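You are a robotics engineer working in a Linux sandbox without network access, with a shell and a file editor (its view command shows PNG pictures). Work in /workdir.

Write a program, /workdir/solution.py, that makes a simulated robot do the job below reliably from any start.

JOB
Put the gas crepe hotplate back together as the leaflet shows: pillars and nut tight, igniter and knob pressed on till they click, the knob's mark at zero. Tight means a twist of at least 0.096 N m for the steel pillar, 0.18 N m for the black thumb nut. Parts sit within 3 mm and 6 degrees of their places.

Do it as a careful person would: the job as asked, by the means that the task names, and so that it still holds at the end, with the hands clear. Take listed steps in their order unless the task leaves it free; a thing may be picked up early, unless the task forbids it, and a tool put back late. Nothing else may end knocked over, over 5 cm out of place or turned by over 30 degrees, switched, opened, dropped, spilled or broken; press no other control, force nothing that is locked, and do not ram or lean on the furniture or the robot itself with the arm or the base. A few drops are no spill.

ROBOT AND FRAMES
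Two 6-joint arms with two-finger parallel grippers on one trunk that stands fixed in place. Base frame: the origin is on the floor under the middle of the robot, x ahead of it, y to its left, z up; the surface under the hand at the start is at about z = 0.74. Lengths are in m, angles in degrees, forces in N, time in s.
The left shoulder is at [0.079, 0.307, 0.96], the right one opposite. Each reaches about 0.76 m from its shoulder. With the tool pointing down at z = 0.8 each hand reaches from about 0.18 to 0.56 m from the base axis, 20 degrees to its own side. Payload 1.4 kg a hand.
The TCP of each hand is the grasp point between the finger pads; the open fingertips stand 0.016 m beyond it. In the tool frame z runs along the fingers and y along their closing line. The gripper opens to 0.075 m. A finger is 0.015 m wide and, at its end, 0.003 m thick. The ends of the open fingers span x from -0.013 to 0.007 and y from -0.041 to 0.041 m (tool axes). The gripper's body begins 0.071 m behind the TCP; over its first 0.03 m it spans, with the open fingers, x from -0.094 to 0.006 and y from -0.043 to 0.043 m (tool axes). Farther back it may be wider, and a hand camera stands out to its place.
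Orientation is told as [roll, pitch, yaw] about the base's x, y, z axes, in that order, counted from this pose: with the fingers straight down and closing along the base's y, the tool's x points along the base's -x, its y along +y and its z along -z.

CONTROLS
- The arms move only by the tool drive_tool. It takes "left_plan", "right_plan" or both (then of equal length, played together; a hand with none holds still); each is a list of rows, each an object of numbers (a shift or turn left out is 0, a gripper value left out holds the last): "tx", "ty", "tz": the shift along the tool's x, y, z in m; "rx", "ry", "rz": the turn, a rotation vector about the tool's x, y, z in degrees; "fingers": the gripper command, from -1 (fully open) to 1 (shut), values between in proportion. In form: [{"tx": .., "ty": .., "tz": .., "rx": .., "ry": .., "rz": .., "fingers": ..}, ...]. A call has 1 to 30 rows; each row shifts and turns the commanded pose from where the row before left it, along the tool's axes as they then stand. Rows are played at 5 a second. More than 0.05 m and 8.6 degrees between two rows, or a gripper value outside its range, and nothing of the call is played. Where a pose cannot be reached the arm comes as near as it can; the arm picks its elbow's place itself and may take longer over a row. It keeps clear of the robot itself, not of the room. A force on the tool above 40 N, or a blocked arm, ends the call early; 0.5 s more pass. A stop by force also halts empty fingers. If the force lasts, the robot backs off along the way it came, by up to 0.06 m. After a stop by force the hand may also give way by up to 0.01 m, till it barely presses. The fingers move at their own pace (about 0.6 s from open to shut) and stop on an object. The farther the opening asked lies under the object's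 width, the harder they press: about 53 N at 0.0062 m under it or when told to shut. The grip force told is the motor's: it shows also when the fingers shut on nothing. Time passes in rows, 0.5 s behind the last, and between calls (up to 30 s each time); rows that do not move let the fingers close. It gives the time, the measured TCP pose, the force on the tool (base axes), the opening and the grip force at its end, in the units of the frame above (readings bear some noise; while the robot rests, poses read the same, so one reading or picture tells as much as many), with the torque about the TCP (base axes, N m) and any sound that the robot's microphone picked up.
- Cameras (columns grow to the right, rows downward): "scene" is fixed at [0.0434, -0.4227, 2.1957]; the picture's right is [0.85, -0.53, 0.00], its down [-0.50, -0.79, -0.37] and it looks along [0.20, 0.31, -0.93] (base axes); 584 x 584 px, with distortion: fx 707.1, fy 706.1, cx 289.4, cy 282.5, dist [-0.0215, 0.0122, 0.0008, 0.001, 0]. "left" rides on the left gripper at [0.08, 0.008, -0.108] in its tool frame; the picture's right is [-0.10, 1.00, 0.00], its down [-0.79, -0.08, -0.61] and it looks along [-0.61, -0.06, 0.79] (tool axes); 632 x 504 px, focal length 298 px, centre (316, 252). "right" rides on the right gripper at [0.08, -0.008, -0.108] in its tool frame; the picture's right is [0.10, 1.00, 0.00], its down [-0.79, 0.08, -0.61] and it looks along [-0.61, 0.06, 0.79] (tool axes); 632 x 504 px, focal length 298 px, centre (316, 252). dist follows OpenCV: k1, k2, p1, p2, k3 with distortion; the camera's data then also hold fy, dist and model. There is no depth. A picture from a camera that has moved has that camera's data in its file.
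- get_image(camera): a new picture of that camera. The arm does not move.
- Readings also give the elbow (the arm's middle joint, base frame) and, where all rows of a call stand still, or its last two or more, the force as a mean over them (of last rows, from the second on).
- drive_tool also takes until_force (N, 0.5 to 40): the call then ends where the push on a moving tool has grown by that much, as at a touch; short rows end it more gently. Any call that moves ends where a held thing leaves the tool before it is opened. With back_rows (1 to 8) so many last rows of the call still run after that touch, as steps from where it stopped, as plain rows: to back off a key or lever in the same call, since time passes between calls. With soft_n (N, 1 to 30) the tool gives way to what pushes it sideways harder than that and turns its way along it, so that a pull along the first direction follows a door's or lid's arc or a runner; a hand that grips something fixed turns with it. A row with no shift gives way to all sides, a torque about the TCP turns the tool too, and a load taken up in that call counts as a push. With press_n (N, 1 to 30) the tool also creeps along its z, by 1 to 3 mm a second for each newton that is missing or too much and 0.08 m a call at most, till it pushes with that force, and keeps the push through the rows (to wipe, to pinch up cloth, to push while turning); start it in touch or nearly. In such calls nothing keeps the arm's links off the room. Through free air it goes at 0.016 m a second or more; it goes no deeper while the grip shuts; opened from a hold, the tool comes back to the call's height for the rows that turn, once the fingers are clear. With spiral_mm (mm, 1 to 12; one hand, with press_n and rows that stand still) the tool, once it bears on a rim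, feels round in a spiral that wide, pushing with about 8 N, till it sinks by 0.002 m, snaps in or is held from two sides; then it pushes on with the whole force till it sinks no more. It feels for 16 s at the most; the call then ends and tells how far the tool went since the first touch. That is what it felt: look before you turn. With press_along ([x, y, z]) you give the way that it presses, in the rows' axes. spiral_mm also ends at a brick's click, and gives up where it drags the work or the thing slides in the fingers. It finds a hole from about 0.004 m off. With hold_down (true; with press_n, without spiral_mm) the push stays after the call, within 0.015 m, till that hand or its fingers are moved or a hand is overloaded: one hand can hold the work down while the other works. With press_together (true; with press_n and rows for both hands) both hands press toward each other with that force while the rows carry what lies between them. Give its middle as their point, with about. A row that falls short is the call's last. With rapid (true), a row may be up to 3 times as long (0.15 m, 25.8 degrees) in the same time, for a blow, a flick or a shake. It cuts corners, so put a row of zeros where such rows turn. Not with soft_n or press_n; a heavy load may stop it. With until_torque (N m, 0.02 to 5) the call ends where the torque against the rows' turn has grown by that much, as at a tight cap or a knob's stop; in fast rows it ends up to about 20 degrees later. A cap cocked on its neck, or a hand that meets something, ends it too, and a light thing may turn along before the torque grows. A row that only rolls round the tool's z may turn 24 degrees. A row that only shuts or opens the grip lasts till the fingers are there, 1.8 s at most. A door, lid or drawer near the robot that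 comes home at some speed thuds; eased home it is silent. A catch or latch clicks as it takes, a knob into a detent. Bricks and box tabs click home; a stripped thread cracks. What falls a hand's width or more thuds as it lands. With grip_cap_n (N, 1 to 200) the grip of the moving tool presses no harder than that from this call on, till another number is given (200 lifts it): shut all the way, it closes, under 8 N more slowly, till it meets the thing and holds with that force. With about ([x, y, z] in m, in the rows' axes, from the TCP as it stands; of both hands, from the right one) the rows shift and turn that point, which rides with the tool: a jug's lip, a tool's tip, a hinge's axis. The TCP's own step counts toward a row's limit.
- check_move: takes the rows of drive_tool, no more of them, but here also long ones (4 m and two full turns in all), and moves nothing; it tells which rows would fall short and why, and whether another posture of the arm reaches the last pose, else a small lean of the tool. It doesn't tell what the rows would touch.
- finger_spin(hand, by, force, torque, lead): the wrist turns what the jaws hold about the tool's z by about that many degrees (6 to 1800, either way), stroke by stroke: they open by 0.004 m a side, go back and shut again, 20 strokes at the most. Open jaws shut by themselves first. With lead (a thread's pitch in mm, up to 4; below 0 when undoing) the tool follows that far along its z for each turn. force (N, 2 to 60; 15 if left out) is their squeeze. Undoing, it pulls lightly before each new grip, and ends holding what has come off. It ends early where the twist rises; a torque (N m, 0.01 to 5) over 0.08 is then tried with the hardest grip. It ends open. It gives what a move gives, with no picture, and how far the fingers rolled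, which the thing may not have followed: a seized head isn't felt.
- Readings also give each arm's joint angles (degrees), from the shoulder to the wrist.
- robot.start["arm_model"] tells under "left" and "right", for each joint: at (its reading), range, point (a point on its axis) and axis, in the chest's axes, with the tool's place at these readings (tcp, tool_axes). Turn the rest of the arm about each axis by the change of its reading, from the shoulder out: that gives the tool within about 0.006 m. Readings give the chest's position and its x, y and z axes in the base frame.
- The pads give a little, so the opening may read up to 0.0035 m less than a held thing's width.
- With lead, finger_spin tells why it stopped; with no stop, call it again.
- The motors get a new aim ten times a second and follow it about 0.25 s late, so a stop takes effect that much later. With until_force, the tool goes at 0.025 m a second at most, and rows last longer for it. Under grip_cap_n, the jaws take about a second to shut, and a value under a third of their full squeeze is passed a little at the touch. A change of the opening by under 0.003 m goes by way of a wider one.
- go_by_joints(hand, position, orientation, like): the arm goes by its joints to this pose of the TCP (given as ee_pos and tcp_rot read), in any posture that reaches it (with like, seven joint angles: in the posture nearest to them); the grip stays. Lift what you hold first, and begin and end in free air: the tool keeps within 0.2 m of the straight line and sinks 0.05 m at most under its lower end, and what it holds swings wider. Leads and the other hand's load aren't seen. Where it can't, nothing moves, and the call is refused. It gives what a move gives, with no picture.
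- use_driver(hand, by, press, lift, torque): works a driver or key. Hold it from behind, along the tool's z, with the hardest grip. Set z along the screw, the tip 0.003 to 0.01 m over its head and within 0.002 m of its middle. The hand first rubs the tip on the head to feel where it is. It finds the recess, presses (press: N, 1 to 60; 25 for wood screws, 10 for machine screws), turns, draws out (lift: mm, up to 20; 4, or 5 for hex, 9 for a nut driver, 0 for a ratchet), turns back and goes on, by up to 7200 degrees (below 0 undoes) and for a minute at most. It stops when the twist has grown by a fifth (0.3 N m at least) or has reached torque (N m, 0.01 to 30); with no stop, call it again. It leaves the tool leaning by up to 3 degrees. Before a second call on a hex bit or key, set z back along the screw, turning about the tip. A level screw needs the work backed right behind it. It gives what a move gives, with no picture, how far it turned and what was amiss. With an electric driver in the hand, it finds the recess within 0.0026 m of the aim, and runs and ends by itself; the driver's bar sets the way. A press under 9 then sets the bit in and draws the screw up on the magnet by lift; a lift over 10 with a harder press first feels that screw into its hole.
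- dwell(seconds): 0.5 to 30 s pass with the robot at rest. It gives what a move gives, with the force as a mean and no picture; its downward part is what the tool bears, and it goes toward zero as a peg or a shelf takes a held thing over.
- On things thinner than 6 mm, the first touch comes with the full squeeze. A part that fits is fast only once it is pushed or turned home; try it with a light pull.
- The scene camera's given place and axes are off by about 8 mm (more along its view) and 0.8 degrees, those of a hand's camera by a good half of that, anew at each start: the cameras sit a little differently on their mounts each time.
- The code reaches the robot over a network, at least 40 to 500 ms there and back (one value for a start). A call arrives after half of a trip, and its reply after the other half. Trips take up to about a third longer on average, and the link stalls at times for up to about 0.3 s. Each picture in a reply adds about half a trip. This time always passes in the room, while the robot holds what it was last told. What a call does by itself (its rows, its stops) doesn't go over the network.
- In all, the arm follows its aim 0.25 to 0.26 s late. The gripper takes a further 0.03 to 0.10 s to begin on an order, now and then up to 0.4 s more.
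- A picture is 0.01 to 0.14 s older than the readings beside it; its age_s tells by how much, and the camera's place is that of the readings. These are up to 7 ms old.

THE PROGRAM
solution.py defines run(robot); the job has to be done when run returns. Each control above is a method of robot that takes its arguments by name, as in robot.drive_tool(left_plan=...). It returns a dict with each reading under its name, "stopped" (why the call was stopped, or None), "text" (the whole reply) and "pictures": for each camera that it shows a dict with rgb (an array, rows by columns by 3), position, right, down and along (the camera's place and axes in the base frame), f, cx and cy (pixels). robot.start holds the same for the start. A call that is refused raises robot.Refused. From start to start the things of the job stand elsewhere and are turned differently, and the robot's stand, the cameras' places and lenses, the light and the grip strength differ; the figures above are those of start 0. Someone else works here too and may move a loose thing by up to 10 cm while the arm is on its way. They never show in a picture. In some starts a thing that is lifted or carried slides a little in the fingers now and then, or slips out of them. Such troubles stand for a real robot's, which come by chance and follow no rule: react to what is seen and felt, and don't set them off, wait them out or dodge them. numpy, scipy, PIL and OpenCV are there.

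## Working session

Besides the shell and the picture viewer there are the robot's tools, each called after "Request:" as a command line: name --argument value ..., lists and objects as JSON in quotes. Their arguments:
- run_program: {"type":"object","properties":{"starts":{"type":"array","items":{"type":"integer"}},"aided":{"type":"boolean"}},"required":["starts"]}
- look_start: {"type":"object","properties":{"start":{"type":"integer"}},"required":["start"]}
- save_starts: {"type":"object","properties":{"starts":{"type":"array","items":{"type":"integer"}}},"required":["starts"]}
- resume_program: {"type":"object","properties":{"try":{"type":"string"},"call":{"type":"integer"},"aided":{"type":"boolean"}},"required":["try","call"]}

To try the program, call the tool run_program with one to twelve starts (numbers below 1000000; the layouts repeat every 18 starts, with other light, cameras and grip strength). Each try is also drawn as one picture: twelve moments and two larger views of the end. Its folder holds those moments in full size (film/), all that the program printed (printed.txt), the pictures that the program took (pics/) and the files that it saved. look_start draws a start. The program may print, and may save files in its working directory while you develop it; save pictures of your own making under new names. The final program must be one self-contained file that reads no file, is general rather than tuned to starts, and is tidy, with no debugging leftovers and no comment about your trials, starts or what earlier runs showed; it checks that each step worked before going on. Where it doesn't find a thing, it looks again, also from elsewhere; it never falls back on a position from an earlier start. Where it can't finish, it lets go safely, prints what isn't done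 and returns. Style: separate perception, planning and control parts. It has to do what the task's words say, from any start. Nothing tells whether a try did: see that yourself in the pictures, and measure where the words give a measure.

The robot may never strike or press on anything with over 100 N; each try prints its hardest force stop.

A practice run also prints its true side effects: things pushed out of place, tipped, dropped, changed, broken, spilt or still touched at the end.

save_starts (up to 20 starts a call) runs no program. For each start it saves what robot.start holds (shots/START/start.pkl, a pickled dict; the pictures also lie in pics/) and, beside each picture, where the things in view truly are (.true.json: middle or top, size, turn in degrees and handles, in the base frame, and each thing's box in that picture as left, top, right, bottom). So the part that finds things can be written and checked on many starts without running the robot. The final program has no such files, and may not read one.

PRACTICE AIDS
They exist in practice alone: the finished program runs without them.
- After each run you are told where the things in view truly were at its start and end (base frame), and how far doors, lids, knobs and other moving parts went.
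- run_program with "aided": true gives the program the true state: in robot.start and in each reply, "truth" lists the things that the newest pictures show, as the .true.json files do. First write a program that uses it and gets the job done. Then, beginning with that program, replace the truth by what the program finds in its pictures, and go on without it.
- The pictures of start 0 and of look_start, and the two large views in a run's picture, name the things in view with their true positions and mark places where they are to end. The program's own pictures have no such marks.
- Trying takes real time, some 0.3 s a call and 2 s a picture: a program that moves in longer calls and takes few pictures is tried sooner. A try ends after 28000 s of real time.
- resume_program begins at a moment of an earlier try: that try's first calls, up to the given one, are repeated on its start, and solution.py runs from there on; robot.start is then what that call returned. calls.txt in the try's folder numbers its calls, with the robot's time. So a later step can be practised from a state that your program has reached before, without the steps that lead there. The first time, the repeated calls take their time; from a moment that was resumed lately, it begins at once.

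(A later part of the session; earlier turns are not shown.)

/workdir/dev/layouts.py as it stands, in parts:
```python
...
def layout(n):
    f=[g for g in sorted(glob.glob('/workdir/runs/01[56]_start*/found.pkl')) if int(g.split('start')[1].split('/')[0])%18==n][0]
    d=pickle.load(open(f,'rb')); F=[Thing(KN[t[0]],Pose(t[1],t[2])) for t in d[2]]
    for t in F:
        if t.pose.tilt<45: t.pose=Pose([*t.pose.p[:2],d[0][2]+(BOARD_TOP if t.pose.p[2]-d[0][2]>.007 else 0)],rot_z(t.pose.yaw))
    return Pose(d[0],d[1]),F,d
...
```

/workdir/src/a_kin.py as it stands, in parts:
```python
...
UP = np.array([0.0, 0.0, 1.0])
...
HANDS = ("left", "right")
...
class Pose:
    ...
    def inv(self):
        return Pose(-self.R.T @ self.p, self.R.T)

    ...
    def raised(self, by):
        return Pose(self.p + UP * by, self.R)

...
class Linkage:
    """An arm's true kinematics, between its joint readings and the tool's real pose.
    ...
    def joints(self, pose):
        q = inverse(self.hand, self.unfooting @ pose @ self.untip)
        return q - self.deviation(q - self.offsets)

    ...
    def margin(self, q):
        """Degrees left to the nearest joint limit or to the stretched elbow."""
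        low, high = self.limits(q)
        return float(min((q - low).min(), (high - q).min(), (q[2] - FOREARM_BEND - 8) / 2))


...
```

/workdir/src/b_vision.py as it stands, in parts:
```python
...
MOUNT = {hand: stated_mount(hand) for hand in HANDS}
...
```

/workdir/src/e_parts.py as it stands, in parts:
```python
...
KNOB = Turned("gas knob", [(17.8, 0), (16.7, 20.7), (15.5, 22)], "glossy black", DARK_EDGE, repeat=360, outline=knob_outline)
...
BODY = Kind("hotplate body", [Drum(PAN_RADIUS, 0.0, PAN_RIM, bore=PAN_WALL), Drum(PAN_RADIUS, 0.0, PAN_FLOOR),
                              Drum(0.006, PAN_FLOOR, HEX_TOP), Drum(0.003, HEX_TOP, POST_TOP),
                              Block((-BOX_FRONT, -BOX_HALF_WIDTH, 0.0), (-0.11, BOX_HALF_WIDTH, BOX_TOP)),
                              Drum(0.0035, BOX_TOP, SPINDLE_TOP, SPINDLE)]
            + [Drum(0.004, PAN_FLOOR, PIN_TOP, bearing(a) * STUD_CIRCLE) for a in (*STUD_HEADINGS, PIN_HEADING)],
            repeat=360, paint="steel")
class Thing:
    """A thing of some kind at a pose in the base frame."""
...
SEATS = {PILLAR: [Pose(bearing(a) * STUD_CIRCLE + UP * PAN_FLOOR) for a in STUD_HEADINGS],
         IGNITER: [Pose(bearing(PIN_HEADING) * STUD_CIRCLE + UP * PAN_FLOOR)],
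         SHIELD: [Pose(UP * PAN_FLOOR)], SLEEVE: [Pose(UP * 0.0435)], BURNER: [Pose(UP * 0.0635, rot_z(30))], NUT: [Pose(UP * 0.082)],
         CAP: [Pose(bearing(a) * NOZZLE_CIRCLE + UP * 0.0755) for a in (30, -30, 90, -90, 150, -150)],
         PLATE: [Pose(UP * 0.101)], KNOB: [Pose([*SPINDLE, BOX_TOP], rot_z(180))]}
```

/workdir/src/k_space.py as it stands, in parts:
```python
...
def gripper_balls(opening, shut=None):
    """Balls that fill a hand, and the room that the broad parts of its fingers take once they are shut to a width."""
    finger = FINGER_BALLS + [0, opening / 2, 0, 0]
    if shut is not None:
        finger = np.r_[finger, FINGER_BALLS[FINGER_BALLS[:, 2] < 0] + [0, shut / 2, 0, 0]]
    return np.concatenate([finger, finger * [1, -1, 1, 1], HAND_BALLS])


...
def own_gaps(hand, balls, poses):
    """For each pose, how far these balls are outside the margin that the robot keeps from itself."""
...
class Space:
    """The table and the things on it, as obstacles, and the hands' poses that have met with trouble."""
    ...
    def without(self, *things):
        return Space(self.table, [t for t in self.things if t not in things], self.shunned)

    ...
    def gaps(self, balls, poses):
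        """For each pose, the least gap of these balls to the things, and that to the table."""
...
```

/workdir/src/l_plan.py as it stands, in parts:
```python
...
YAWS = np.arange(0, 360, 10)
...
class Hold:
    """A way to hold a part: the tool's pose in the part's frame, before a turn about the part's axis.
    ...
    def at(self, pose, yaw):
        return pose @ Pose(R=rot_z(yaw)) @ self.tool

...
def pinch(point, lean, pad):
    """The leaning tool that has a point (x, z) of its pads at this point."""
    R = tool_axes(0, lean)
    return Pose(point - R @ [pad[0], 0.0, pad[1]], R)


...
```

```bash
cd /workdir; cat src/k_space.py; cat dev/z43.py; cat dev/p14.py; cat dev/layouts.py
```

```text
# ======================================================================================
# Planning: free space, paths and places to look from
# ======================================================================================

FAR, OWN_MARGIN, LEAST_BEND = 0.03, 0.02, 34.0
SIGHT_LINE = np.array([-math.sin(math.radians(20)), 0.0, math.cos(math.radians(20))])


def finger_balls():
    """Balls (x, y, z, radius) that fill one finger, y counted from its pad."""
    balls = []
    for z, thickness in ((16, 3), (9, 3.6), (1, 4.6), (-9, 6), (-20, 9.5), (-33, 14), (-48, 19), (-64, 23)):
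        r = thickness / 2
        front, back = 6 - 0.04 * z - r, -12.5 - 0.93 * (16 - z) + r
        balls += [(x, r, z, r) for x in np.linspace(back, front, 2 + int((front - back) / max(7, thickness)))]
    return np.array(balls) / 1000


def hand_balls():
    """Balls that fill the gripper's body, its rail, the camera on its bracket and the wrist."""
    balls = [(x, y, z, 18) for x in (-76, -55, -33, -12) for y in (-25, 0, 25) for z in (-89, -115, -140)]
    balls += [(x, y, -84, 13) for x in (-70, -45, -20, 0) for y in (-52, 52)]
    balls += [(x, y, z, 12) for x, z in ((83, -112), (70, -126)) for y in (-18, -6, 6, 18)]
    balls += [(48, 0, -135, 14), (24, 0, -140, 16), (-44, 0, -170, 40), (-44, 0, -215, 40)]
    return np.array(balls) / 1000


FINGER_BALLS, HAND_BALLS = finger_balls(), hand_balls()


def gripper_balls(opening, shut=None):
    """Balls that fill a hand, and the room that the broad parts of its fingers take once they are shut to a width."""
    finger = FINGER_BALLS + [0, opening / 2, 0, 0]
    if shut is not None:
        finger = np.r_[finger, FINGER_BALLS[FINGER_BALLS[:, 2] < 0] + [0, shut / 2, 0, 0]]
    return np.concatenate([finger, finger * [1, -1, 1, 1], HAND_BALLS])


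def load_balls(kind, in_tool):
    """Balls round a held thing, in the tool's frame."""
    if isinstance(kind, Turned):
        points, radius = np.outer(np.linspace(0.005, kind.height - 0.005, 5), UP), kind.radius
    else:
        points, radius = np.array([bearing(a) * r * kind.radius for a in range(0, 360, 12) for r in (0.3, 0.6, 0.95)]), 0.008
    return np.c_[in_tool.apply(points), np.full(len(points), radius)]


def rest_pose(hand):
    yaw = 40 * SIDE[hand]
    return Pose(arm_base(hand) + bearing(yaw) * 0.24 + UP * 0.02, tool_axes(yaw))


# What each hand can meet of the robot itself: the deck, the upper arms, and the other hand at rest.
DECK = Block(*DECK_CORNERS)
OWN_PARTS = {hand: [DECK, Drum(0.1, 0.96, 1.3, rest_pose(OTHER[hand]).p)] + [Drum(0.06, 0.86, 1.3, arm_base(side)) for side in HANDS]
             for hand in HANDS}


def own_gaps(hand, balls, poses):
    """For each pose, how far these balls are outside the margin that the robot keeps from itself."""
    points = np.array([pose.apply(balls[:, :3]) for pose in poses])
    gaps, near = np.full(len(poses), FAR), points[..., 0].min(1) < 0.4
    if near.any():
        gaps[near] = (np.min([solid.distance(points[near]) for solid in OWN_PARTS[hand]], 0) - balls[:, 3]).min(1) - OWN_MARGIN
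    return gaps


def hand_guards(hand, tool):
    """Upright drums round a hand at this pose and round its forearm, as obstacles for the other hand."""
    wrist = tool.apply([-0.044, 0.0, -0.2])
    drums = [(tool.p, 0.035), (tool.apply([-0.045, 0.0, -0.1]), 0.085), (tool.apply([0.07, 0.0, -0.115]), 0.05),
             (wrist, 0.08), (0.6 * wrist + 0.4 * arm_base(hand), 0.08)]
    return [Thing(Kind("hand", [Drum(radius, 0.0, 0.45)]), Pose(point - UP * 0.6 * radius)) for point, radius in drums]


class Space:
    """The table and the things on it, as obstacles, and the hands' poses that have met with trouble."""

    def __init__(self, table, things, shunned=()):
        self.table, self.things, self.shunned = table, list(things), shunned

    def without(self, *things):
        return Space(self.table, [t for t in self.things if t not in things], self.shunned)

    def troubles(self, hand, pose):
        return sum(who == hand and length(other.p - pose.p) < 0.1 and np.trace(other.R.T @ pose.R) > 2.85 for who, other in self.shunned)

    def gaps(self, balls, poses):
        """For each pose, the least gap of these balls to the things, and that to the table."""
        points = np.array([pose.apply(balls[:, :3]) for pose in poses])
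        radii = np.broadcast_to(balls[:, 3], points.shape[:2])
        gaps, above = np.full(radii.shape, FAR), points[..., 2] - radii - self.table
        for thing in self.things:
            if thing.pose.tilt < 45:
                near = ((above < thing.pose.p[2] - self.table + thing.kind.height + thing.kind.radius * thing.pose.tilt / 57 + FAR)
                        & (np.hypot(*np.moveaxis(points[..., :2] - thing.pose.p[:2], -1, 0)) - radii < thing.kind.radius + FAR))
            else:
                near = np.linalg.norm(points - thing.middle, axis=-1) - radii < thing.kind.height + FAR
            if near.any():
                gaps[near] = np.minimum(gaps[near], thing.distance(points[near]) - radii[near])
        return gaps.min(1), above.min(1)

    def clearance(self, balls, poses):
        return float(np.min(self.gaps(balls, poses)))


def within_reach(linkage, pose, anchor=None):
    """The pose, leaned as far as the wrist needs, drawn in as far as the elbow needs and pushed out from the robot's own parts.

    No more is asked of it than holds for the anchor, a pose from which it was raised."""
    hand, balls = linkage.hand, gripper_balls(0.04)
    bend = min(LEAST_BEND, linkage.joints(anchor)[2] - 0.1) if anchor else LEAST_BEND
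    gap = min(0.0, own_gaps(hand, balls, [anchor])[0] - 1e-4) if anchor else 0.0
    for _ in range(150):
        q = linkage.joints(pose)
        if q[3] > linkage.limits(q)[1][3] - 0.8:
            pose = leaned_out(hand, pose, 0.25)
        elif q[2] < bend:
            pose = pose.shifted(outward(hand, pose.p) * -0.001)
        elif own_gaps(hand, balls, [pose])[0] < gap:
            pose = pose.shifted([0.002, 0.0, 0.0])
        else:
            break
    return pose


def between(linkage, first, last):
    """Poses along the straight way in joint space."""
    a, b = linkage.clamped(linkage.joints(first)), linkage.clamped(linkage.joints(last))
    count = 2 + int(np.max(np.abs(b - a) * [1, 1, 1, 0.5, 0.5, 0.3]) / 1.5)
    return [linkage.pose(a + (b - a) * t) for t in np.linspace(0, 1, count)]


def column(linkage, pose, height, step=0.025):
    """Poses from this one up to a height, as straight as the arm allows."""
    rises = np.linspace(0, height - pose.p[2], 2 + int(max(height - pose.p[2], 0) / step))[1:]
    return [within_reach(linkage, pose.raised(rise), pose if rise < 0.04 else None) for rise in rises if rise > 0.001]


def crossings(linkage, first, last):
    """Ways from one pose to another: the straight one, then ways that swing out from the robot's chest."""
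    yield [first, last]
    middle = linkage.pose(linkage.clamped((linkage.joints(first) + linkage.joints(last)) / 2))
    for out in (0.05, 0.1) if middle.p[0] < 0.35 else ():
        yield [first, middle.shifted([out, 0.0, 0.0]), last]


def stays_clear(space, balls, poses):
    """Whether the later poses come no nearer to any thing than the first one is, or than is safe."""
    gaps = space.gaps(balls, poses)[0]
    return gaps.min() > min(gaps[0], 0.006) - 0.003


def plan_path(linkage, start, goal, space, balls, margin=0.018):
    """Up, across and down again, at the lowest height that keeps the margins; it halts at the corners. None if there is no way."""
    best, best_room = None, -math.inf
    for height in min(start.p[2], goal.p[2]) + np.arange(0, 0.3, 0.015):
        up, down = column(linkage, start, height), column(linkage, goal, height)
        if not stays_clear(space, balls, [goal] + down):
            break
        for way in crossings(linkage, ([start] + up)[-1], ([goal] + down)[-1]):
            poses = [pose for a, b in zip(way, way[1:]) for pose in between(linkage, a, b)]
            own, gap = own_gaps(linkage.hand, balls, poses), space.clearance(balls, poses)
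            room = min(gap - margin, own.min() - min(own[0], own[-1], 0.0) + 0.003)
            if room > best_room and gap > 0.004:
                best, best_room = up + up[-1:] + way[1:-1] + down[-1:] + down[::-1] + [goal], room
            if room >= 0:
                return best
    return best


def plan_look(linkage, target, distance, space, earlier=(), steep=1.0, floor=0.0, side=None):
    """A tool pose whose camera sees the target from about that distance, unlike the earlier poses, and if it can from a side."""
    hand, balls, options = linkage.hand, gripper_balls(MAX_OPENING), []
    toward, others = heading(target - arm_base(hand)), [linkage.joints(pose) for pose in earlier]
    leans, turns = (range(-40, 45, 10), range(-75, 76, 15)) if side is None else (range(-60, 45, 10), range(-105, 106, 15))
    for scale, lean, turn in itertools.product((1, 1.25, 1.55, 1.9, 2.4, 3.0), leans, turns):
        R = tool_axes(toward + turn, lean)
        pose = Pose(target - R @ (SIGHT_LINE * distance * scale + MOUNT[hand].p), R)
        q = linkage.joints(pose)
        if linkage.margin(q) > 5 and q[2] > LEAST_BEND and pose.p[2] > space.table + floor:
            likeness = max((1 - min(length((q - other) * [1, 1, 1, 1, 1, 0.6]) / 55, 1) for other in others), default=0)
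            slant = ((lean + 10) / 50) ** 2 if side is None else (angle_between(-R @ SIGHT_LINE, side) / 30) ** 2
            options.append((2 * math.log(scale) + steep * slant + 0.2 * (turn / 75) ** 2 + 3 * likeness, pose))
    for _, pose in sorted(options, key=lambda option: option[0]):
        sight = np.linspace(pose.apply(MOUNT[hand].p), target + [-0.01, 0.0, 0.0], 20)
        if (own_gaps(hand, balls, [pose])[0] > 0.005 and DECK.distance(sight).min() > 0 and space.clearance(balls, [pose]) > 0.025
                and space.clearance(balls, [pose] + column(linkage, pose, space.table + 0.2)) > 0.015):
            return pose
    return None
from layouts import *
np.set_printoptions(precision=1,suppress=True,linewidth=220)
L={h:Linkage(h,np.zeros(10)) for h in HANDS}
for n in map(int,sys.argv[1:]):
    b,F,d=layout(n)
    for kind,seats in SEATS.items():
        for t,seat in zip([t for t in F if t.kind is kind],seats):
            if kind is not KNOB: t.pose=b@seat
    th=[t for t in F if t.kind is KNOB][0]; S=b@SEATS[KNOB][0]
    r=Route(L,th,S,Space(b.p[2],F+[Thing(BODY,b)]),None); print(n,S.p*1000)
    for h in HANDS:
        c=r.places[h]; sc=r.sight_costs(h)
        for k in np.argsort(c.ravel())[:2]:
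            if not np.isfinite(c.ravel()[k]): continue
            row,col=np.unravel_index(k,c.shape); T=HOLDS[KNOB][row].at(S,YAWS[col])
            print('  ',h,row,YAWS[col],'cost %.1f sight %.1f'%(c[row,col],sc[row,col]),(S.inv()@T@MOUNT[h]).p*1000,'g%.1f o%.1f'%(r.space.gaps(gripper_balls(.047),[T])[0][0]*1000,own_gaps(h,gripper_balls(.047),[T])[0]*1000))
    if n==-5:
      for h in HANDS:
        print(h)
        for row in (1,3,4,5,7,9):
            hold=HOLDS[KNOB][row]; balls=gripper_balls(hold.opening); o=[]
            for yaw in range(0,360,30):
                T=hold.at(S,yaw); o.append('%d:m%d g%d o%d'%((S.inv()@T@MOUNT[h]).p[0]*1000,L[h].margin(L[h].joints(T)),r.space.gaps(balls,[T])[0][0]*1000,own_gaps(h,balls,[T])[0]*1000))
            print(row,' | '.join(o))
from layouts import *
import time
L={h:Linkage(h,np.zeros(10)) for h in HANDS}
def lean(T): return round(angle_between(T.R[:,2],-UP))
only=[k for k in SEATS if k.name.split()[-1][:3] in sys.argv[1].split(',')] or list(SEATS)
for n in map(int,sys.argv[2:]):
    b,F,d=layout(n); t0=time.time(); o=[]
    border=d[3] if len(d)>3 else np.float32(b.apply([[-.25,-.6,0],[.4,-.6,0],[.4,.6,0],[-.25,.6,0]])[:,None,:2])
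    for kind,seats in SEATS.items():
        todo=[t for t in F if t.kind is kind]
        for seat in seats:
            if not todo: o.append('MISSING'); continue
            th=min(todo,key=lambda t:(t.pose.tilt>45,length(t.middle-b.p))); todo.remove(th); S=b@seat; txt=kind.name.split()[-1][:3]+':'
            if kind is KNOB: th.pose=th.pose@Pose(R=rot_z(n*100))
            if th.pose.tilt>45:
                bo=[t for t in F if t.kind is BOARD][0]
                th.pose=min((th,th.reversed()),key=lambda t:bo.distance(t.pose.p)).pose; txt+='L'
                th.pose=Pose(th.pose.p,turn_onto(th.pose.R[:,2],th.pose.R[:,2]*[1,1,0])@th.pose.R) if th.middle[2]-b.p[2]<.0122 else th.pose
                th.pose=th.pose.raised(max(0,b.p[2]+kind.radius-th.middle[2]))
            if kind in only:
              for k in range(4):
                sp=Space(b.p[2],F+[Thing(BODY,b)]); g=Route(L,th,S,sp,border).first_leg()
                if g is None: txt+='NONE'; break
                txt+='%s%s%d/%d'%(g.hand[0],'D'*g.hold.drags,lean(g.hold.at(th.pose,g.yaw)),lean(g.hold.at(g.goal,g.yaw)))+'(%.1f)'%g.cost+('' if g.final else '>'); th.pose=g.goal
                if g.final: break
            th.pose=S
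            if kind not in only: continue
            if kind in(PILLAR,NUT):
                st=[plan_stroke(L[h],kind,S,sp.without(th)) for h in HANDS]; txt+='['+','.join('%d@%d'%(x[2]-x[3],lean(x[1].tool)) if x else '-' for x in st)+']'
            o.append(txt)
    print(n,' '.join(o),'%.0fs'%(time.time()-t0),flush=True)
from common import *
import pickle,glob
from lay import things as shot_things
KN={k.name:k for k in set(INVENTORY)}
def layout(n):
    f=[g for g in sorted(glob.glob('/workdir/runs/01[56]_start*/found.pkl')) if int(g.split('start')[1].split('/')[0])%18==n][0]
    d=pickle.load(open(f,'rb')); F=[Thing(KN[t[0]],Pose(t[1],t[2])) for t in d[2]]
    for t in F:
        if t.pose.tilt<45: t.pose=Pose([*t.pose.p[:2],d[0][2]+(BOARD_TOP if t.pose.p[2]-d[0][2]>.007 else 0)],rot_z(t.pose.yaw))
    return Pose(d[0],d[1]),F,d
if __name__=='__main__':
    for n in (1,4,6,10,11,17):
        b,F,d=layout(n); T=shot_things(n); tb=[t for t in T if t['name']=='hotplate body'][0]
        Rt=rot_z(tb['yaw']+90); G=b@Pose(np.r_[tb['centre'][:2],.74]+Rt@[.0185,0,0],Rt).inv()
        print(n,' '.join('%s %.2f[%.0f]'%(f.kind.name.split()[-1][:3],t[3],1000*min([length(G.apply(u['centre'])-f.middle) for u in T if u['name']==f.kind.name],default=-.001)) for f,t in zip(F,d[2])))
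```

```bash
cd /workdir; cat src/q_hand.py
```

```text
# ======================================================================================
# Control: picking up, fitting, pressing and tightening
# ======================================================================================

HOVER = 0.05
WEIGHTS = {PLATE: 7.0, BURNER: 4.0}
SLACK = {PLATE: 2.5, BURNER: 1.5, SHIELD: 0.7}

# For each threaded kind: the least turn (degrees) that it needs, and the twist (N m) that it is given.
THREADS = {PILLAR: (1000, 0.108), NUT: (2000, 0.2)}
THREAD_GRIP, TOUCH, DABS = 42, 2.0, 12

# How a part may shift in the fingers: as they close, when a tall one rides up in them, when it slides, and when it lies still.
CLOSING, RIDING, SLIDING, RESTING = np.array([(1.0, 0.7, 0.5, 1, 2, 1), (1.2, 0.7, 3.5, 1, 1.5, 1), (2.5, 0.7, 6, 1.5, 5, 1.5),
                                              (0.25, 0.25, 0.3, 0.5, 1.0, 0.5)])
CAMERA_PLAY = (0.55, 0.55, 0.55, 0.16, 0.16, 0.16)


class Astray(Setback):
    """A thing is not where it was thought to be."""

    def __init__(self, thing):
        super().__init__(f"a {thing.kind.name} is not where it was")
        self.thing = thing


class Grasp:
    """A part in a hand."""

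    def __init__(self, arm, leg, track):
        self.arm, self.thing, self.hold, self.yaw, self.track = arm, leg.thing, leg.hold, leg.yaw, track
        seen, meant = arm.pose.inv() @ track.pose, self.hold.at(Pose(), self.yaw)
        self.in_tool = seen.shifted([0.0, -(seen @ meant).p[1], 0.0])
        self.origin, self.sighted, self.pressed, self.slant = self.thing.pose, False, False, 0.0

    @property
    def pose(self):
        return self.arm.pose @ self.in_tool

    @property
    def firm(self):
        return -0.0042 < self.arm.opening - self.hold.width < 0.003

    def tool_for(self, pose):
        return leaned_out(self.arm.hand, pose, self.slant) @ self.in_tool.inv()

    def spare_elbow(self, pose):
        """Lets the part lean a little if the arm would else be all but stretched when it has this pose."""
        for self.slant in np.linspace(0.0, min(3.5, 0.07 / self.thing.kind.radius), 8):
            if self.arm.linkage.joints(self.tool_for(pose))[2] > LEAST_BEND - 3:
                break

    def height_over(self, goal):
        return self.pose.p[2] - goal.p[2]

    def bear(self, force):
        """From the next move on, the arm carries the part's weight less this force."""
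        self.arm.load = (UP * (WEIGHTS.get(self.thing.kind, 0.0) - force), self.in_tool.p)

    def creep(self, goal, heights, **options):
        """Moves the part through these heights over the goal. Returns the height at which it ends."""
        self.arm.creep(*[self.tool_for(goal.raised(height)) for height in heights], **options)
        return self.height_over(goal)

    def press(self, goal, height, force):
        """Bears down on the part where it is. Returns the height at which it ends."""
        self.bear(force)
        self.pressed = True
        try:
            return self.creep(goal, [height] * 4)
        finally:
            self.bear(0.0)

    def refit(self, view, others, spread=RESTING):
        """Measures how the part lies in the fingers; a spread's axes are across, along the closing line, and up.

        Tells whether the part was well seen."""
        tool, kind = view.camera @ view.mount.inv(), self.thing.kind
        across = unit(np.cross(tool.R[:, 1], UP))
        pivot = Pose(tool.apply([-0.003, 0.0, 0.01]), np.c_[across, tool.R[:, 1], np.cross(across, tool.R[:, 1])])
        before, play = self.track.at(tool @ self.in_tool), [1, 1, 1, 2, 1, 3] if kind in SLACK else 1
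        still = before.loosened(spread * play * (2 if kind is SHIELD and spread is CLOSING else 1), pivot).fitted(view, others)
        slide = RIDING if spread is CLOSING and kind in (PILLAR, IGNITER) else SLIDING
        moved = before.loosened(slide * play, pivot).fitted(view, others, (7, 5, 3, 2), 500) if still.share < 0.7 else still
        apart, rise = moved.pixels_from(still, view), (pivot.inv() @ moved.pose).minus(pivot.inv() @ before.pose)[2]
        slid = moved.share > max(still.share + 0.18, 0.45) and moved.agree > still.agree + 4 and apart > 1.5 and (rise < 5 or self.pressed)
        after = moved if slid else still
        dbg("in hand", "%.2f|%.2f/%d" % (still.share, moved.share, moved.count), (pivot.inv() @ after.pose).minus(pivot.inv() @ before.pose), "SLID" * int(slid), "apart %.1f rise %.1f" % (apart, rise), view=view, things=[after])  #DBG
        if after.share > 0.35:
            self.track, self.in_tool = after, tool.inv() @ after.pose
        self.thing.pose = tool @ self.in_tool
        return after.share > 0.35 or (max(still.share, moved.share) > 0.22 and apart < 2.0)


class Hands:
    """The skills by which parts are moved and fastened."""

    def __init__(self, bench):
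        self.bench, self.grasp, self.focus = bench, None, None

    def watch(self, arm, thing, track=None):
        """Fits a thing in a new picture, going on from its track unless it has been moved. Returns the new track."""
        bench, view = self.bench, arm.picture()
        if thing.seat is not None and bench.sight(arm, view):
            dbg("sight True", (arm.drift @ thing.pose).minus(thing.pose))  #DBG
            return Track(thing.kind, thing.pose).loosened(CAMERA_PLAY)
        others, sag = bench.surroundings(thing, view), np.interp(reach_to(thing.pose.p), (0.5, 0.7), (1.5, 3.5))
        sway, spin = (1.5, 10) if thing.pose.tilt > 2 else (0.6, 4)
        spread = (6, 6, sag, sway, sway, spin) if thing.seat is None else (2, 2, 1, 0.5, 0.5, 2)
        after = track and track.loosened(CAMERA_PLAY, arm.pose).fitted(view, others)
        if not after or after.share < 0.55:
            anew = Track(thing.kind, thing.pose).loosened(spread).fitted(view, others, (9, 5, 3, 2), 500)
            after = anew if not after or (anew.share > after.share + 0.2 and anew.agree > after.agree + 4) else after
        dbg("watch", "%.2f/%d" % (after.share, after.count), after.pose.minus(thing.pose), tru(self.bench, after), view=view, things=[after])  #DBG
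        if after.share < 0.33:
            raise Astray(thing)
        thing.pose = levelled(after.pose)
        return after.at(thing.pose)

    def reach_round(self, hand, thing, hold, yaw):
        """Brings the open fingers round a thing, once two pictures agree on where it is. Returns the arm and the thing's track."""
        bench, arm, way = self.bench, self.bench.take_arm(hand), hold.way_out(thing.pose, yaw)
        self.focus, planned = (hand, hold.at(thing.pose, yaw)), thing.middle

        def above(height):
            tool = hold.at(thing.pose, yaw)
            return within_reach(arm.linkage, tool.shifted(way * height), tool if height < 0.035 else None)

        opening = max(hold.opening, 0.03 * hold.drags)
        arm.settle(*bench.path(arm, above(HOVER + 0.025), opening), opening=opening, tries=1)
        track = self.watch(arm, thing)
        for _ in range(3):
            if length((thing.middle - planned)[:2]) > 0.012:
                raise Setback(f"a {thing.kind.name} has been moved")
            before = thing.middle
            arm.settle(above(HOVER - 0.01), tries=2, within=2.0)
            track = self.watch(arm, thing, track)
            if length(thing.middle - before) < 0.004:
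                break
        else:
            raise Astray(thing)
        if hold.drags:
            arm.grip(10)
        arm.settle(*[above(height) for height in np.linspace(HOVER - 0.018, 0.0, 5)], tries=3, shake=0.8, within=1.2)
        dbg("down", arm.pose.minus(above(0.0)), "q", arm.q)  #DBG
        if length(arm.pose.p - above(0.0).p) > 0.005:
            raise Setback(f"the fingers do not get round a {thing.kind.name}")
        return arm, track

    def centre(self, arm, leg, track):
        """A last look from between the open fingers, and a last small move if it calls for one."""
        thing, view = leg.thing, arm.picture()
        after = track.loosened(CAMERA_PLAY, arm.pose).fitted(view, self.bench.surroundings(thing, view))
        dbg("centre", "%.2f/%d" % (after.share, after.count), after.pose.minus(thing.pose), view=view, things=[after])  #DBG
        if after.share < 0.45:
            return track
        thing.pose = levelled(after.pose)
        if length(after.middle - track.middle) > 0.002:
            arm.settle(leg.hold.at(thing.pose, leg.yaw), tries=1, shake=0.6)
        return after.at(thing.pose)

    def take_hold(self, leg):
        arm, track = self.reach_round(leg.hand, leg.thing, leg.hold, leg.yaw)
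        grasp = self.grasp = Grasp(arm, leg, self.centre(arm, leg, track) if leg.thing.seat is None else track)
        arm.grip(leg.hold.force)
        dbg("grip", "%.1f" % (arm.opening * 1000), arm.reply[arm.hand + "_gripper_force"])  #DBG
        if not grasp.firm:
            raise Astray(leg.thing)
        return grasp, arm

    def pick(self, leg):
        thing, (grasp, arm) = leg.thing, self.take_hold(leg)
        view = arm.picture()
        grasp.refit(view, self.bench.surroundings(thing, view), CLOSING)
        thing.seat, start = None, arm.pose
        if thing.kind in WEIGHTS:
            for share in (0.5, 1.0):
                grasp.bear(WEIGHTS[thing.kind] * (1 - share))
                arm.move(*[start.raised(0.007 * share)] * 2, shift=0.003, turn=0.7)
        arm.move(*column(arm.linkage, start, start.p[2] + 0.03, 0.008), shift=0.01)
        dbg("lifted", arm.pose.minus(start.raised(0.03)), arm.reply[arm.hand + "_wrist_force"])  #DBG

    def let_go(self, arm, opening, way=UP):
        """Opens the fingers and draws them off the part."""
        arm.relax()
        arm.open(opening)
        self.grasp, start = None, arm.pose
        arm.creep(*[within_reach(arm.linkage, start.shifted(way * height), start if height < 0.04 else None)
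                    for height in np.linspace(0.006, HOVER + 0.005, 9)], rest=1)

    def release(self):
        grasp = self.grasp
        grasp.thing.pose = grasp.pose
        self.let_go(grasp.arm, grasp.hold.opening, grasp.hold.way_out(grasp.pose, grasp.yaw))

    def drag(self, leg):
        """Draws a far part nearer under the flat of the fingers."""
        thing, shift = leg.thing, leg.goal.p - leg.thing.pose.p
        arm, _ = self.reach_round(leg.hand, thing, leg.hold, leg.yaw)
        start = leg.hold.at(thing.pose, leg.yaw).raised(-0.002)
        arm.load = (-UP * (3.0 + 1.5 * WEIGHTS.get(thing.kind, 0.0)), [-0.003, 0.0, 0.016])
        arm.creep(*[start] * 4)
        dbg("drag from", arm.pose.minus(start), arm.reply[arm.hand + "_wrist_force"])  #DBG
        dbg("pic", view=arm.picture(), things=[thing])  #DBG
        arm.creep(*[start.shifted(shift * share) for share in np.linspace(0, 1, 24)], shake=0.4)
        dbg("drag to", arm.pose.minus(start), shift * 1000, arm.reply[arm.hand + "_wrist_force"])  #DBG
        thing.pose = thing.pose.shifted((arm.pose.p - start.p) * [1, 1, 0])
        dbg("pic", view=arm.picture(), things=[thing])  #DBG
        arm.load, end = None, start.shifted(shift)
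        arm.creep(*[end.raised(height) for height in np.linspace(0.0, HOVER, 9)])

    def slide_body(self, leg):
        """Pulls the body by its post, ever harder, till it has come the way."""
        shift = leg.goal.p - leg.thing.pose.p
        grasp, arm = self.take_hold(leg)
        start, come = arm.pose, 0.0
        for force in np.arange(3.0, 24.0, 1.5):
            arm.load = (unit(shift) * force, [-0.003, 0.0, 0.008])
            arm.creep(*[start.shifted(shift * share) for share in np.linspace(come, min(come + 0.4, 1.0), 6)], shake=0.4)
            come = (arm.pose.p - start.p) @ shift / (shift @ shift)
            dbg("slide", force, "%.2f" % come, arm.pose.minus(start), arm.reply[arm.hand + "_wrist_force"])  #DBG
            if come > 0.93:
                break
        arm.relax()
        shift = (arm.pose.p - start.p) * [1, 1, 0]
        self.bench.calibration.put_body(self.bench.calibration.body.shifted(shift), 3, 3)
        self.let_go(arm, leg.hold.opening + 0.01)

    def turn_burner(self, leg):
        """Turns the burner on its post by one of its nozzles."""
        grasp, arm = self.take_hold(leg)
        start, end = arm.pose, leg.goal @ leg.thing.pose.inv() @ arm.pose
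        arm.settle(*[start.blend(end, share) for share in np.linspace(0.2, 1, 5)], shake=0.6, within=1.5)
        dbg("turned burner", arm.pose.minus(end), end.minus(start))  #DBG
        burner = self.bench.seated(BURNER)
        burner.pose = leg.goal @ leg.thing.pose.inv() @ burner.pose
        self.let_go(arm, leg.hold.opening)

    def aim_at(self, goal, seated):
        """Looks where the seat truly is and how the part lies in the fingers. Returns the goal, and whether the part was well seen."""
        grasp, bench = self.grasp, self.bench
        if not grasp.firm:
            raise Astray(grasp.thing)
        view, grasp.thing.pose = grasp.arm.picture(), grasp.pose
        matched = seated and bench.sight(grasp.arm, view, grasp.thing, SLACK.get(grasp.thing.kind, 0.0))
        grasp.sighted, grasp.thing.pose = grasp.sighted or matched, grasp.pose
        seen = grasp.refit(view, bench.surroundings(grasp.thing, view))
        if seated: dbg("sight", matched, "drift", (grasp.arm.drift @ goal).minus(goal), "part", grasp.pose.minus(goal), tru(bench, Thing(grasp.thing.kind, grasp.pose)))  #DBG
        grasp.spare_elbow(goal.raised(FITS[grasp.thing.kind][0]))
        if grasp.slant: dbg("slant", grasp.slant)  #DBG
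        if seated and grasp.thing.kind is CAP:
            if not bench.seated(BURNER): return goal, seen  #DBG
            grasp.thing.blot_out(view)
            nozzle = min(self.see_burner(view, 2.0).apply(NOZZLES), key=lambda point: length(point - goal.p))
            goal = Pose([*nozzle[:2], goal.p[2]], goal.R)
        return goal, seen

    def see_burner(self, view, turn):
        """The seated burner's pose in a view; it has likely turned by no more than about so many degrees."""
        burner = self.bench.seated(BURNER)
        for spin in (turn, 15.0):
            seen = Track(BURNER, burner.pose).loosened((0.8, 0.8, 0.4, 0.3, 0.3, spin)).fitted(
                view, self.bench.neighbours(burner), (5, 3, 2), 200 * (spin > 2))
            dbg("burner", "%.2f/%d" % (seen.share, seen.count), seen.pose.minus(burner.pose), "yaw %.1f" % wrap(seen.pose.yaw - self.bench.calibration.body.yaw), tru(self.bench, seen), view=view, things=[seen])  #DBG
            if seen.share > 0.3:
                burner.pose = Pose(burner.pose.p, rot_z(seen.pose.yaw))
                return seen.pose
        return burner.pose

    def lower(self, goal):
        """Lowers the part in stages over the goal, as far as it follows. Returns its height over the goal."""
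        grasp, level = self.grasp, self.grasp.height_over(goal)
        while level > -0.004:
            aimed = level - 0.009
            level = grasp.creep(goal, np.linspace(level, aimed, 6)[1:])
            dbg("lower %.1f" % (aimed * 1000), grasp.pose.minus(goal), grasp.arm.sounds)  #DBG
            if level > aimed + 0.004:
                halted, level = level, grasp.press(goal, level, TOUCH)
                dbg("bear", grasp.pose.minus(goal), grasp.arm.sounds)  #DBG
                if level > halted - 0.0015:
                    break
        return level

    def feel_on(self, goal):
        """Lowers the part onto its peg; where it lands on top, it is dabbed about till it sinks. Tells whether it did."""
        grasp, (peg, enough) = self.grasp, FITS[self.grasp.thing.kind]
        hunt = Hunt(grasp.track.at(grasp.pose).foot_covariance + np.eye(2) * (1.0 if grasp.sighted else 2.0) ** 2)
        level, aim, lag = self.lower(goal), np.zeros(3), np.zeros(3)
        for _ in range(DABS):
            landed = (grasp.pose.p - goal.p) * [1, 1, 0]
            if not enough <= level < peg + 0.007 or length(landed - aim) > 0.009:
                break
            lag += 0.5 * (landed - aim - lag)
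            aim = hunt.next_after(landed) - lag
            trial = goal.shifted(aim)
            grasp.creep(trial, level + np.array([4, 6, 5, 5, 4, 3, 2, 1, 0, -1]) / 1000, shake=0.7)
            dbg("dab", aim[:2] * 1000, (aim + lag)[:2] * 1000, grasp.pose.minus(goal)[:3])  #DBG
            if grasp.press(trial, level, TOUCH) < level - 0.0015:
                level = self.lower(trial)
            dbg("  pressed", grasp.pose.minus(goal), grasp.arm.sounds)  #DBG
        return level < enough

    def lift_off(self, goal, height):
        """Raises the part from where it rests to this height over the goal. Tells whether it came, or is fast on its peg."""
        grasp = self.grasp
        for pull in (0.0, 2.0, 5.0):
            grasp.bear(-pull)
            level = grasp.height_over(goal)
            level = grasp.creep(goal, [*np.arange(level, height, 0.004), max(level, height)], rest=1)
            grasp.bear(0.0)
            if level > height - 0.006:
                return True
        dbg("!! stuck")  #DBG
        return False

    def see_from(self, lookout, spread):
        """Measures the held part against the body in a picture from the other hand. Tells whether both were well seen."""
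        grasp, view = self.grasp, lookout.picture()
        if not grasp.firm:
            raise Astray(grasp.thing)
        grasp.thing.pose = grasp.pose
        matched = self.bench.sight(lookout, view, grasp.thing)
        seen = grasp.track.at(grasp.pose).loosened(spread).fitted(view, self.bench.guards, (7, 5, 3, 2), 400)
        dbg("lookout", matched, "%.2f/%d" % (seen.share, seen.count), seen.pose.minus(grasp.pose), "off", seen.pose.minus(self.bench.calibration.body @ SEATS[PLATE][0])[:5], tru(self.bench, seen), view=view, things=[seen])  #DBG
        if not matched or seen.share < 0.42 or seen.agree < 25:
            return False
        grasp.track, grasp.in_tool = seen, grasp.arm.pose.inv() @ seen.pose
        return True

    def guide_down(self, goal):
        """The plate hides the body from the hand that holds it, so the other hand watches it go down. Tells whether that could be done."""
        grasp, arm = self.grasp, self.grasp.arm
        with self.bench.lookout() as lookout:
            if not lookout or not self.see_from(lookout, (5, 5, 4, 1.2, 1.2, 2)):
                return False
            aim = goal
            for attempt in range(4):
                grasp.bear(0.0)
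                for height, tries in ((0.014, 2), (0.007, 2), (0.003, 1)):
                    arm.settle(grasp.tool_for(aim.raised(height)), within=0.8, shake=0.8, tries=tries, shift=0.004)
                    self.see_from(lookout, (1.2, 1.2, 1.2, 0.6, 0.6, 0.7))
                grasp.creep(aim, [0.003, 0.002, 0.001, 0.0, 0.0])
                arm.relax()
                self.see_from(lookout, (1.5, 1.5, 3.0, 1.0, 1.0, 0.7))
                off = grasp.pose.minus(goal)
                dbg("laid", off)  #DBG
                if length(off[:2]) < 1.5 + 0.2 * attempt and off[2] < 3 and abs(off[5]) < 3:
                    break
                aim = aim.shifted(np.clip(off[:3], -2, 2) * [-0.0006, -0.0006, 0.0])
        return True

    def place(self, goal, seated):
        """Carries the held part over its goal and lowers it till it sits. Returns where the goal proved to be."""
        grasp, kind = self.grasp, self.grasp.thing.kind
        arm, peg = grasp.arm, FITS[kind][0] if seated else 0.0
        grasp.spare_elbow(goal.raised(peg))
        self.focus, focus = None, (arm.hand, grasp.tool_for(goal))
        try:
            arm.settle(*self.bench.path(arm, grasp.tool_for(goal.raised(peg + 0.026)), grasp=grasp), tries=1, shift=0.03)
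        finally:
            self.focus = focus if grasp.firm else None
        (goal, seen_high), arm.sounds = self.aim_at(goal, seated), ""
        if seated and kind is PLATE and self.guide_down(goal):
            return goal
        for _ in range(2):
            arm.settle(within_reach(arm.linkage, grasp.tool_for(goal.raised(peg + 0.008))), tries=2, within=1.5)
            goal, seen_low = self.aim_at(goal, seated)
            if seated and not (seen_high or seen_low or grasp.thing.setbacks):
                raise Setback(f"a {kind.name} is not seen in the fingers")
            if seated and not grasp.sighted and not self.bench.body_checked and kind not in (PLATE, KNOB):
                raise Setback("the hotplate's body is not seen where it was")
            arm.settle(grasp.tool_for(goal.raised(peg + 0.004)), within=0.9, shake=0.9)
            dbg("over", grasp.pose.minus(goal), "q", arm.q)  #DBG
            if not seated:
                self.lower(goal)
            elif length((grasp.pose.p - goal.p)[:2]) > 0.006:
                break
            if not seated or self.feel_on(goal) or not self.lift_off(goal, peg + 0.01):
                return goal
        raise Setback(f"a {kind.name} does not go on")

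    def click(self, goal):
        """Presses the held part home, ever harder, till it is heard to click."""
        grasp, arm = self.grasp, self.grasp.arm

        def clicked():
            return "snap" in arm.sounds or "click" in arm.sounds

        for force in (4, 6, 9, 12, 15, 19):
            if not clicked():
                grasp.press(goal, -0.002, force)
                dbg("press", force, grasp.pose.minus(goal), arm.sounds)  #DBG
        if not clicked() and self.lift_off(goal, FITS[grasp.thing.kind][0] + 0.01):
            raise Setback(f"a {grasp.thing.kind.name} does not click home")

    def reach_for_stroke(self, thing, backward=False):
        """Brings the open fingers round a threaded part. Returns the arm, its hold, and the turn and the tool's poses of one stroke."""
        space = self.bench.space.without(thing)
        thing.pose = self.bench.calibration.body @ thing.seat.raised(0.0012)
        plans = {hand: plan_stroke(linkage, thing.kind, thing.pose, space) for hand, linkage in self.bench.linkages.items()}
        hand = max(HANDS, key=lambda hand: plans[hand][0] if plans[hand] else -math.inf)
        if not plans[hand]:
            raise Setback(f"a {thing.kind.name} cannot be turned")
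        _, hold, first, last = plans[hand]
        dbg("strokes", hand, first, last, angle_between(hold.tool.R[:, 2], -UP))  #DBG
        yaws = np.linspace(first, last, 2 + int((first - last) / 8.2))[::-1 if backward else 1]
        arm, _ = self.reach_round(hand, thing, hold, yaws[0])
        return arm, hold, first - last, [hold.at(thing.pose, yaw) for yaw in yaws]

    def slacken(self, thing):
        """Undoes a tight part by a short stroke."""
        arm, hold, _, stroke = self.reach_for_stroke(thing, backward=True)
        arm.grip(200)
        arm.move(*stroke[1:7])
        self.let_go(arm, hold.opening)

    def screw(self, thing):
        """Screws a part down stroke by stroke, till it resists the full twist at once.

        Stops that come too early are the joints' own friction; then it takes more twist to stop a stroke."""
        needed, twist = THREADS[thing.kind]
        arm, hold, swing, stroke = self.reach_for_stroke(thing)

        def grip_force():
            return THREAD_GRIP + 6 * max(0.0, 1 + (thing.screwed - needed) / 200)

        arm.grip(grip_force())
        resisted, doubts, limit = 0, 0, thing.screwed + 1.6 * needed
        while thing.screwed < limit and resisted < 8:
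            if abs(arm.opening - hold.width) > 0.008:
                raise Astray(thing)
            stopped = arm.turn(*stroke[1:], torque=twist * 2 ** min(doubts // 2, 3))
            reached = int(np.argmin([length(vec_of(pose.R.T @ arm.pose.R)) for pose in stroke]))
            turned = reached * swing / (len(stroke) - 1)
            thing.screwed += turned
            doubts += stopped and thing.screwed < needed
            resisted = resisted * (turned < 20) + 1 if stopped else 0
            dbg("stroke", "%.0f" % thing.screwed, stopped, doubts, "%.2f" % arm.twist(thing.pose.p), arm.pose.minus(stroke[reached]), "%.1f" % (arm.opening * 1000), arm.reply[arm.hand + "_gripper_force"], arm.sounds, tru(self.bench, thing)[-4:])  #DBG
            tight = thing.screwed > needed and resisted >= (4 if doubts > 1 else 2)
            if tight or (doubts > 1 and thing.screwed > 1.3 * needed):
                break
            arm.regrip(*stroke[reached::-1], opening=hold.opening, force=grip_force())
        self.let_go(arm, hold.opening)
        if thing.screwed >= limit:
            raise Setback(f"a {thing.kind.name} does not get tight")

    def check(self, thing):
        """Where a part that was put on its seat is, seen from the hand that left it or else from elsewhere."""
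        bench, arm, poses, best = self.bench, self.bench.arm, [], (thing, 0.0)
        spread = (2, 2, 2, 1.5, 1.5, 4) if thing.kind is PLATE else (0.7, 0.7, 2.0, 0.5, 0.5, 8)
        for attempt in range(3):
            if attempt or thing.kind is PLATE:
                target = bench.calibration.body.apply([-0.09, 0.0, 0.07]) if thing.kind is PLATE else thing.middle
                view = bench.look_at(arm.hand, target, 0.22, poses, floor=0.15)
            else:
                view = arm.picture()
            if view:
                matched = bench.sight(arm, view)
                seen = Track(thing.kind, thing.pose).loosened(spread).fitted(view, bench.surroundings(thing, view), (7, 5, 3, 2), 400)
                dbg("check", matched, "%.2f/%d" % (seen.share, seen.count), seen.pose.minus(thing.pose), tru(bench, seen), view=view, things=[seen])  #DBG
                best = max(best, (seen, seen.share * (1.0 if matched else 0.7)), key=lambda fit: fit[1])
            if best[1] > 0.45:
                break
        if best[1] < 0.3:
            dbg("!! not seen")  #DBG
            thing.seat, thing.fast, thing.screwed = None, False, 0.0
            raise Astray(thing)
        return best[0].pose
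```

```bash
cd /workdir/dev; cat > z44.py <<'EOF'
from layouts import *
np.set_printoptions(precision=1,suppress=True,linewidth=220)
L={h:Linkage(h,np.zeros(10)) for h in HANDS}
for n in map(int,sys.argv[1:]):
    b,F,d=layout(n)
    for kind,seats in SEATS.items():
        for t,seat in zip([t for t in F if t.kind is kind],seats):
            if kind is not KNOB: t.pose=b@seat
    th=[t for t in F if t.kind is KNOB][0]; S=b@SEATS[KNOB][0]
    sp=Space(b.p[2],F+[Thing(BODY,b)]).without(th); print(n,S.p*1000,'%.0f'%S.yaw)
    for h in HANDS:
      for (dz,pad) in ((0,None),(0.003,(-0.011,0.016))):
        o=[]
        for lean in (0,10,15,20,25,30,37):
            p=pad or (-0.003+0.007*np.clip(lean/30,-1,1),0.017)
            hold=Hold(KNOB,pinch(UP*(0.006+dz),lean,p)); balls=gripper_balls(.047,.035); best=None
            for yaw in YAWS:
                T=hold.at(S,yaw); out=(S.inv()@T@MOUNT[h]).p[0]*1000
                if out<35: continue
                m=L[h].margin(L[h].joints(T)); g=min(sp.gaps(balls,[T.raised(z) for z in (0,.02,.045)])[0])*1000; ow=own_gaps(h,balls,[T])[0]*1000
                sc=min(m-1.5,(g-1),ow+4)
                if best is None or sc>best[0]: best=(sc,'%d@%d m%d g%.1f o%.0f'%(lean,yaw,m,g,ow))
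            o.append(best[1] if best else '-')
        print('  ',h[0],dz,' | '.join(o))
EOF
python3 z44.py 5 0 1 6 11; grep -n "KNOB\|PLATE" ../src/e_parts.py | head -20
```

```text
5 [250.8 135.  781.1] 179
   l 0 0@130 m48 g-10.0 o25 | 10@120 m38 g-10.0 o14 | 15@120 m33 g-10.9 o6 | 20@180 m30 g-6.6 o-11 | 25@120 m24 g-9.8 o-13 | 30@110 m21 g-8.1 o-0 | 37@110 m15 g-6.4 o-6
   l 0.003 0@170 m45 g-8.0 o26 | 10@180 m36 g-5.2 o8 | 15@180 m32 g-0.3 o-3 | 20@160 m26 g-4.9 o-14 | 25@110 m23 g-8.2 o-2 | 30@110 m18 g-7.0 o-6 | 37@110 m13 g-5.7 o-11
   r 0 0@120 m-5 g-10.0 o21 | 10@120 m-9 g-10.0 o14 | 15@130 m-1 g-10.9 o-1 | 20@180 m25 g-6.6 o-11 | 25@240 m35 g-9.8 o-17 | 30@250 m39 g-8.1 o-5 | 37@250 m44 g-6.4 o-8
   r 0.003 0@170 m20 g-8.0 o26 | 10@180 m23 g-5.2 o8 | 15@180 m25 g-0.3 o-3 | 20@160 m22 g-4.9 o-14 | 25@250 m37 g-8.2 o-6 | 30@250 m41 g-7.0 o-9 | 37@250 m46 g-5.7 o-14
0 [283.5  71.2 780.5] 177
   l 0 0@130 m43 g-10.0 o49 | 10@120 m49 g-10.0 o41 | 15@120 m49 g-10.9 o33 | 20@180 m47 g-6.6 o-12 | 25@140 m38 g-7.9 o-10 | 30@130 m32 g-7.0 o-1 | 37@130 m25 g-4.8 o-6
   l 0.003 0@170 m44 g-8.0 o33 | 10@180 m49 g-5.2 o8 | 15@180 m49 g-0.3 o-3 | 20@150 m41 g-9.0 o-14 | 25@110 m37 g-8.2 o29 | 30@130 m29 g-6.0 o-9 | 37@120 m23 g-3.6 o8
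   r 0 0@110 m-9 g-10.0 o47 | 10@120 m-2 g-10.0 o41 | 15@120 m-5 g-10.9 o33 | 20@180 m34 g-6.6 o-12 | 25@140 m10 g-7.9 o-10 | 30@130 m-3 g-7.0 o-1 | 37@240 m50 g-5.8 o2
   r 0.003 0@170 m28 g-8.0 o33 | 10@180 m32 g-5.2 o8 | 15@180 m33 g-0.3 o-3 | 20@150 m21 g-9.0 o-14 | 25@130 m-1 g-8.2 o-5 | 30@130 m-4 g-6.0 o-9 | 37@240 m49 g-3.6 o-4
1 [285.3 177.4 780.8] -180
   l 0 0@130 m48 g-10.0 o49 | 10@120 m39 g-10.0 o39 | 15@120 m34 g-10.9 o31 | 20@180 m30 g-6.6 o-11 | 25@220 m35 g-7.9 o-11 | 30@130 m20 g-7.0 o-4 | 37@130 m13 g-4.8 o-9
   l 0.003 0@170 m47 g-8.0 o34 | 10@180 m37 g-5.2 o9 | 15@180 m32 g-0.3 o-3 | 20@150 m26 g-9.0 o-14 | 25@110 m26 g-8.2 o30 | 30@230 m24 g-6.0 o-12 | 37@120 m14 g-3.6 o3
   r 0 0@120 m-2 g-10.0 o53 | 10@120 m-6 g-10.0 o39 | 15@120 m-7 g-10.9 o31 | 20@180 m11 g-6.6 o-11 | 25@220 m24 g-7.9 o-11 | 30@230 m29 g-7.0 o-4 | 37@230 m35 g-4.8 o-9
   r 0.003 0@170 m-4 g-8.0 o34 | 10@180 m4 g-5.2 o9 | 15@180 m9 g-0.3 o-3 | 20@150 m-4 g-9.0 o-14 | 25@230 m27 g-8.2 o-7 | 30@230 m32 g-6.0 o-12 | 37@240 m37 g-3.6 o4
6 [314.2 190.2 781.8] 177
   l 0 0@130 m49 g-10.0 o74 | 10@120 m44 g-10.0 o69 | 15@120 m40 g-10.9 o62 | 20@180 m34 g-6.6 o9 | 25@180 m29 g-1.4 o-2 | 30@160 m23 g-2.0 o-5 | 37@150 m16 g0.7 o-4
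   l 0.003 0@170 m50 g-8.0 o52 | 10@180 m41 g-5.2 o25 | 15@180 m36 g-0.3 o12 | 20@180 m31 g2.4 o-2 | 25@210 m33 g-4.0 o-7 | 30@150 m20 g0.1 o-8 | 37@130 m17 g-1.4 o18
   r 0 0@120 m-4 g-10.0 o64 | 10@120 m-7 g-10.0 o57 | 15@120 m-8 g-10.9 o53 | 20@180 m-4 g-6.6 o9 | 25@180 m1 g-1.4 o-2 | 30@200 m17 g-2.0 o-8 | 37@220 m29 g-2.6 o1
   r 0.003 0@170 m-4 g-8.0 o52 | 10@180 m-4 g-5.2 o25 | 15@180 m-4 g-0.3 o12 | 20@190 m6 g0.1 o-2 | 25@210 m18 g-4.0 o-7 | 30@220 m25 g-3.0 o-3 | 37@230 m32 g-1.4 o7
11 [306.7  69.9 782. ] 178
   l 0 0@130 m40 g-10.0 o67 | 10@120 m46 g-10.0 o61 | 15@120 m49 g-10.9 o53 | 20@180 m50 g-6.6 o3 | 25@180 m47 g-1.4 o-8 | 30@140 m37 g-4.4 o6 | 37@220 m23 g-2.6 o-5
   l 0.003 0@170 m42 g-8.0 o47 | 10@180 m47 g-5.2 o21 | 15@180 m49 g-0.3 o7 | 20@180 m49 g2.4 o-7 | 25@150 m39 g-4.0 o-10 | 30@140 m33 g-3.0 o-4 | 37@130 m26 g-1.4 o8
   r 0 0@110 m-5 g-10.0 o70 | 10@110 m-9 g-10.0 o65 | 15@120 m-1 g-10.9 o53 | 20@180 m33 g-6.6 o3 | 25@180 m35 g-1.4 o-8 | 30@140 m11 g-4.4 o6 | 37@220 m47 g-2.6 o-5
   r 0.003 0@170 m26 g-8.0 o47 | 10@180 m30 g-5.2 o21 | 15@180 m32 g-0.3 o7 | 20@180 m34 g2.4 o-7 | 25@150 m23 g-4.0 o-10 | 30@140 m9 g-3.0 o-4 | 37@230 m50 g-1.4 o2
123:PLATE_RADIUS, PLATE_UNDERSIDE, PLATE_TOP, HANDLE_LEG = 0.1197, 0.0063, 0.0105, 0.0217
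133:    return lathe_outline([(PLATE_RADIUS, PLATE_UNDERSIDE), (PLATE_RADIUS, PLATE_TOP)], eye, DARK_EDGE, 0.007) + handles_outline(eye)
154:    return Turned.outline(KNOB, eye) + mark_outline(eye)
163:    if eye[2] > 0.3 * length(eye) and kind is KNOB:
178:KNOB = Turned("gas knob", [(17.8, 0), (16.7, 20.7), (15.5, 22)], "glossy black", DARK_EDGE, repeat=360, outline=knob_outline)
179:TWO_ENDED = (NUT, CAP, KNOB)
188:PLATE = Kind("baking plate", [Drum(PLATE_RADIUS, 0.0, PLATE_TOP)]
235:         PLATE: [Pose(UP * 0.101)], KNOB: [Pose([*SPINDLE, BOX_TOP], rot_z(180))]}
```

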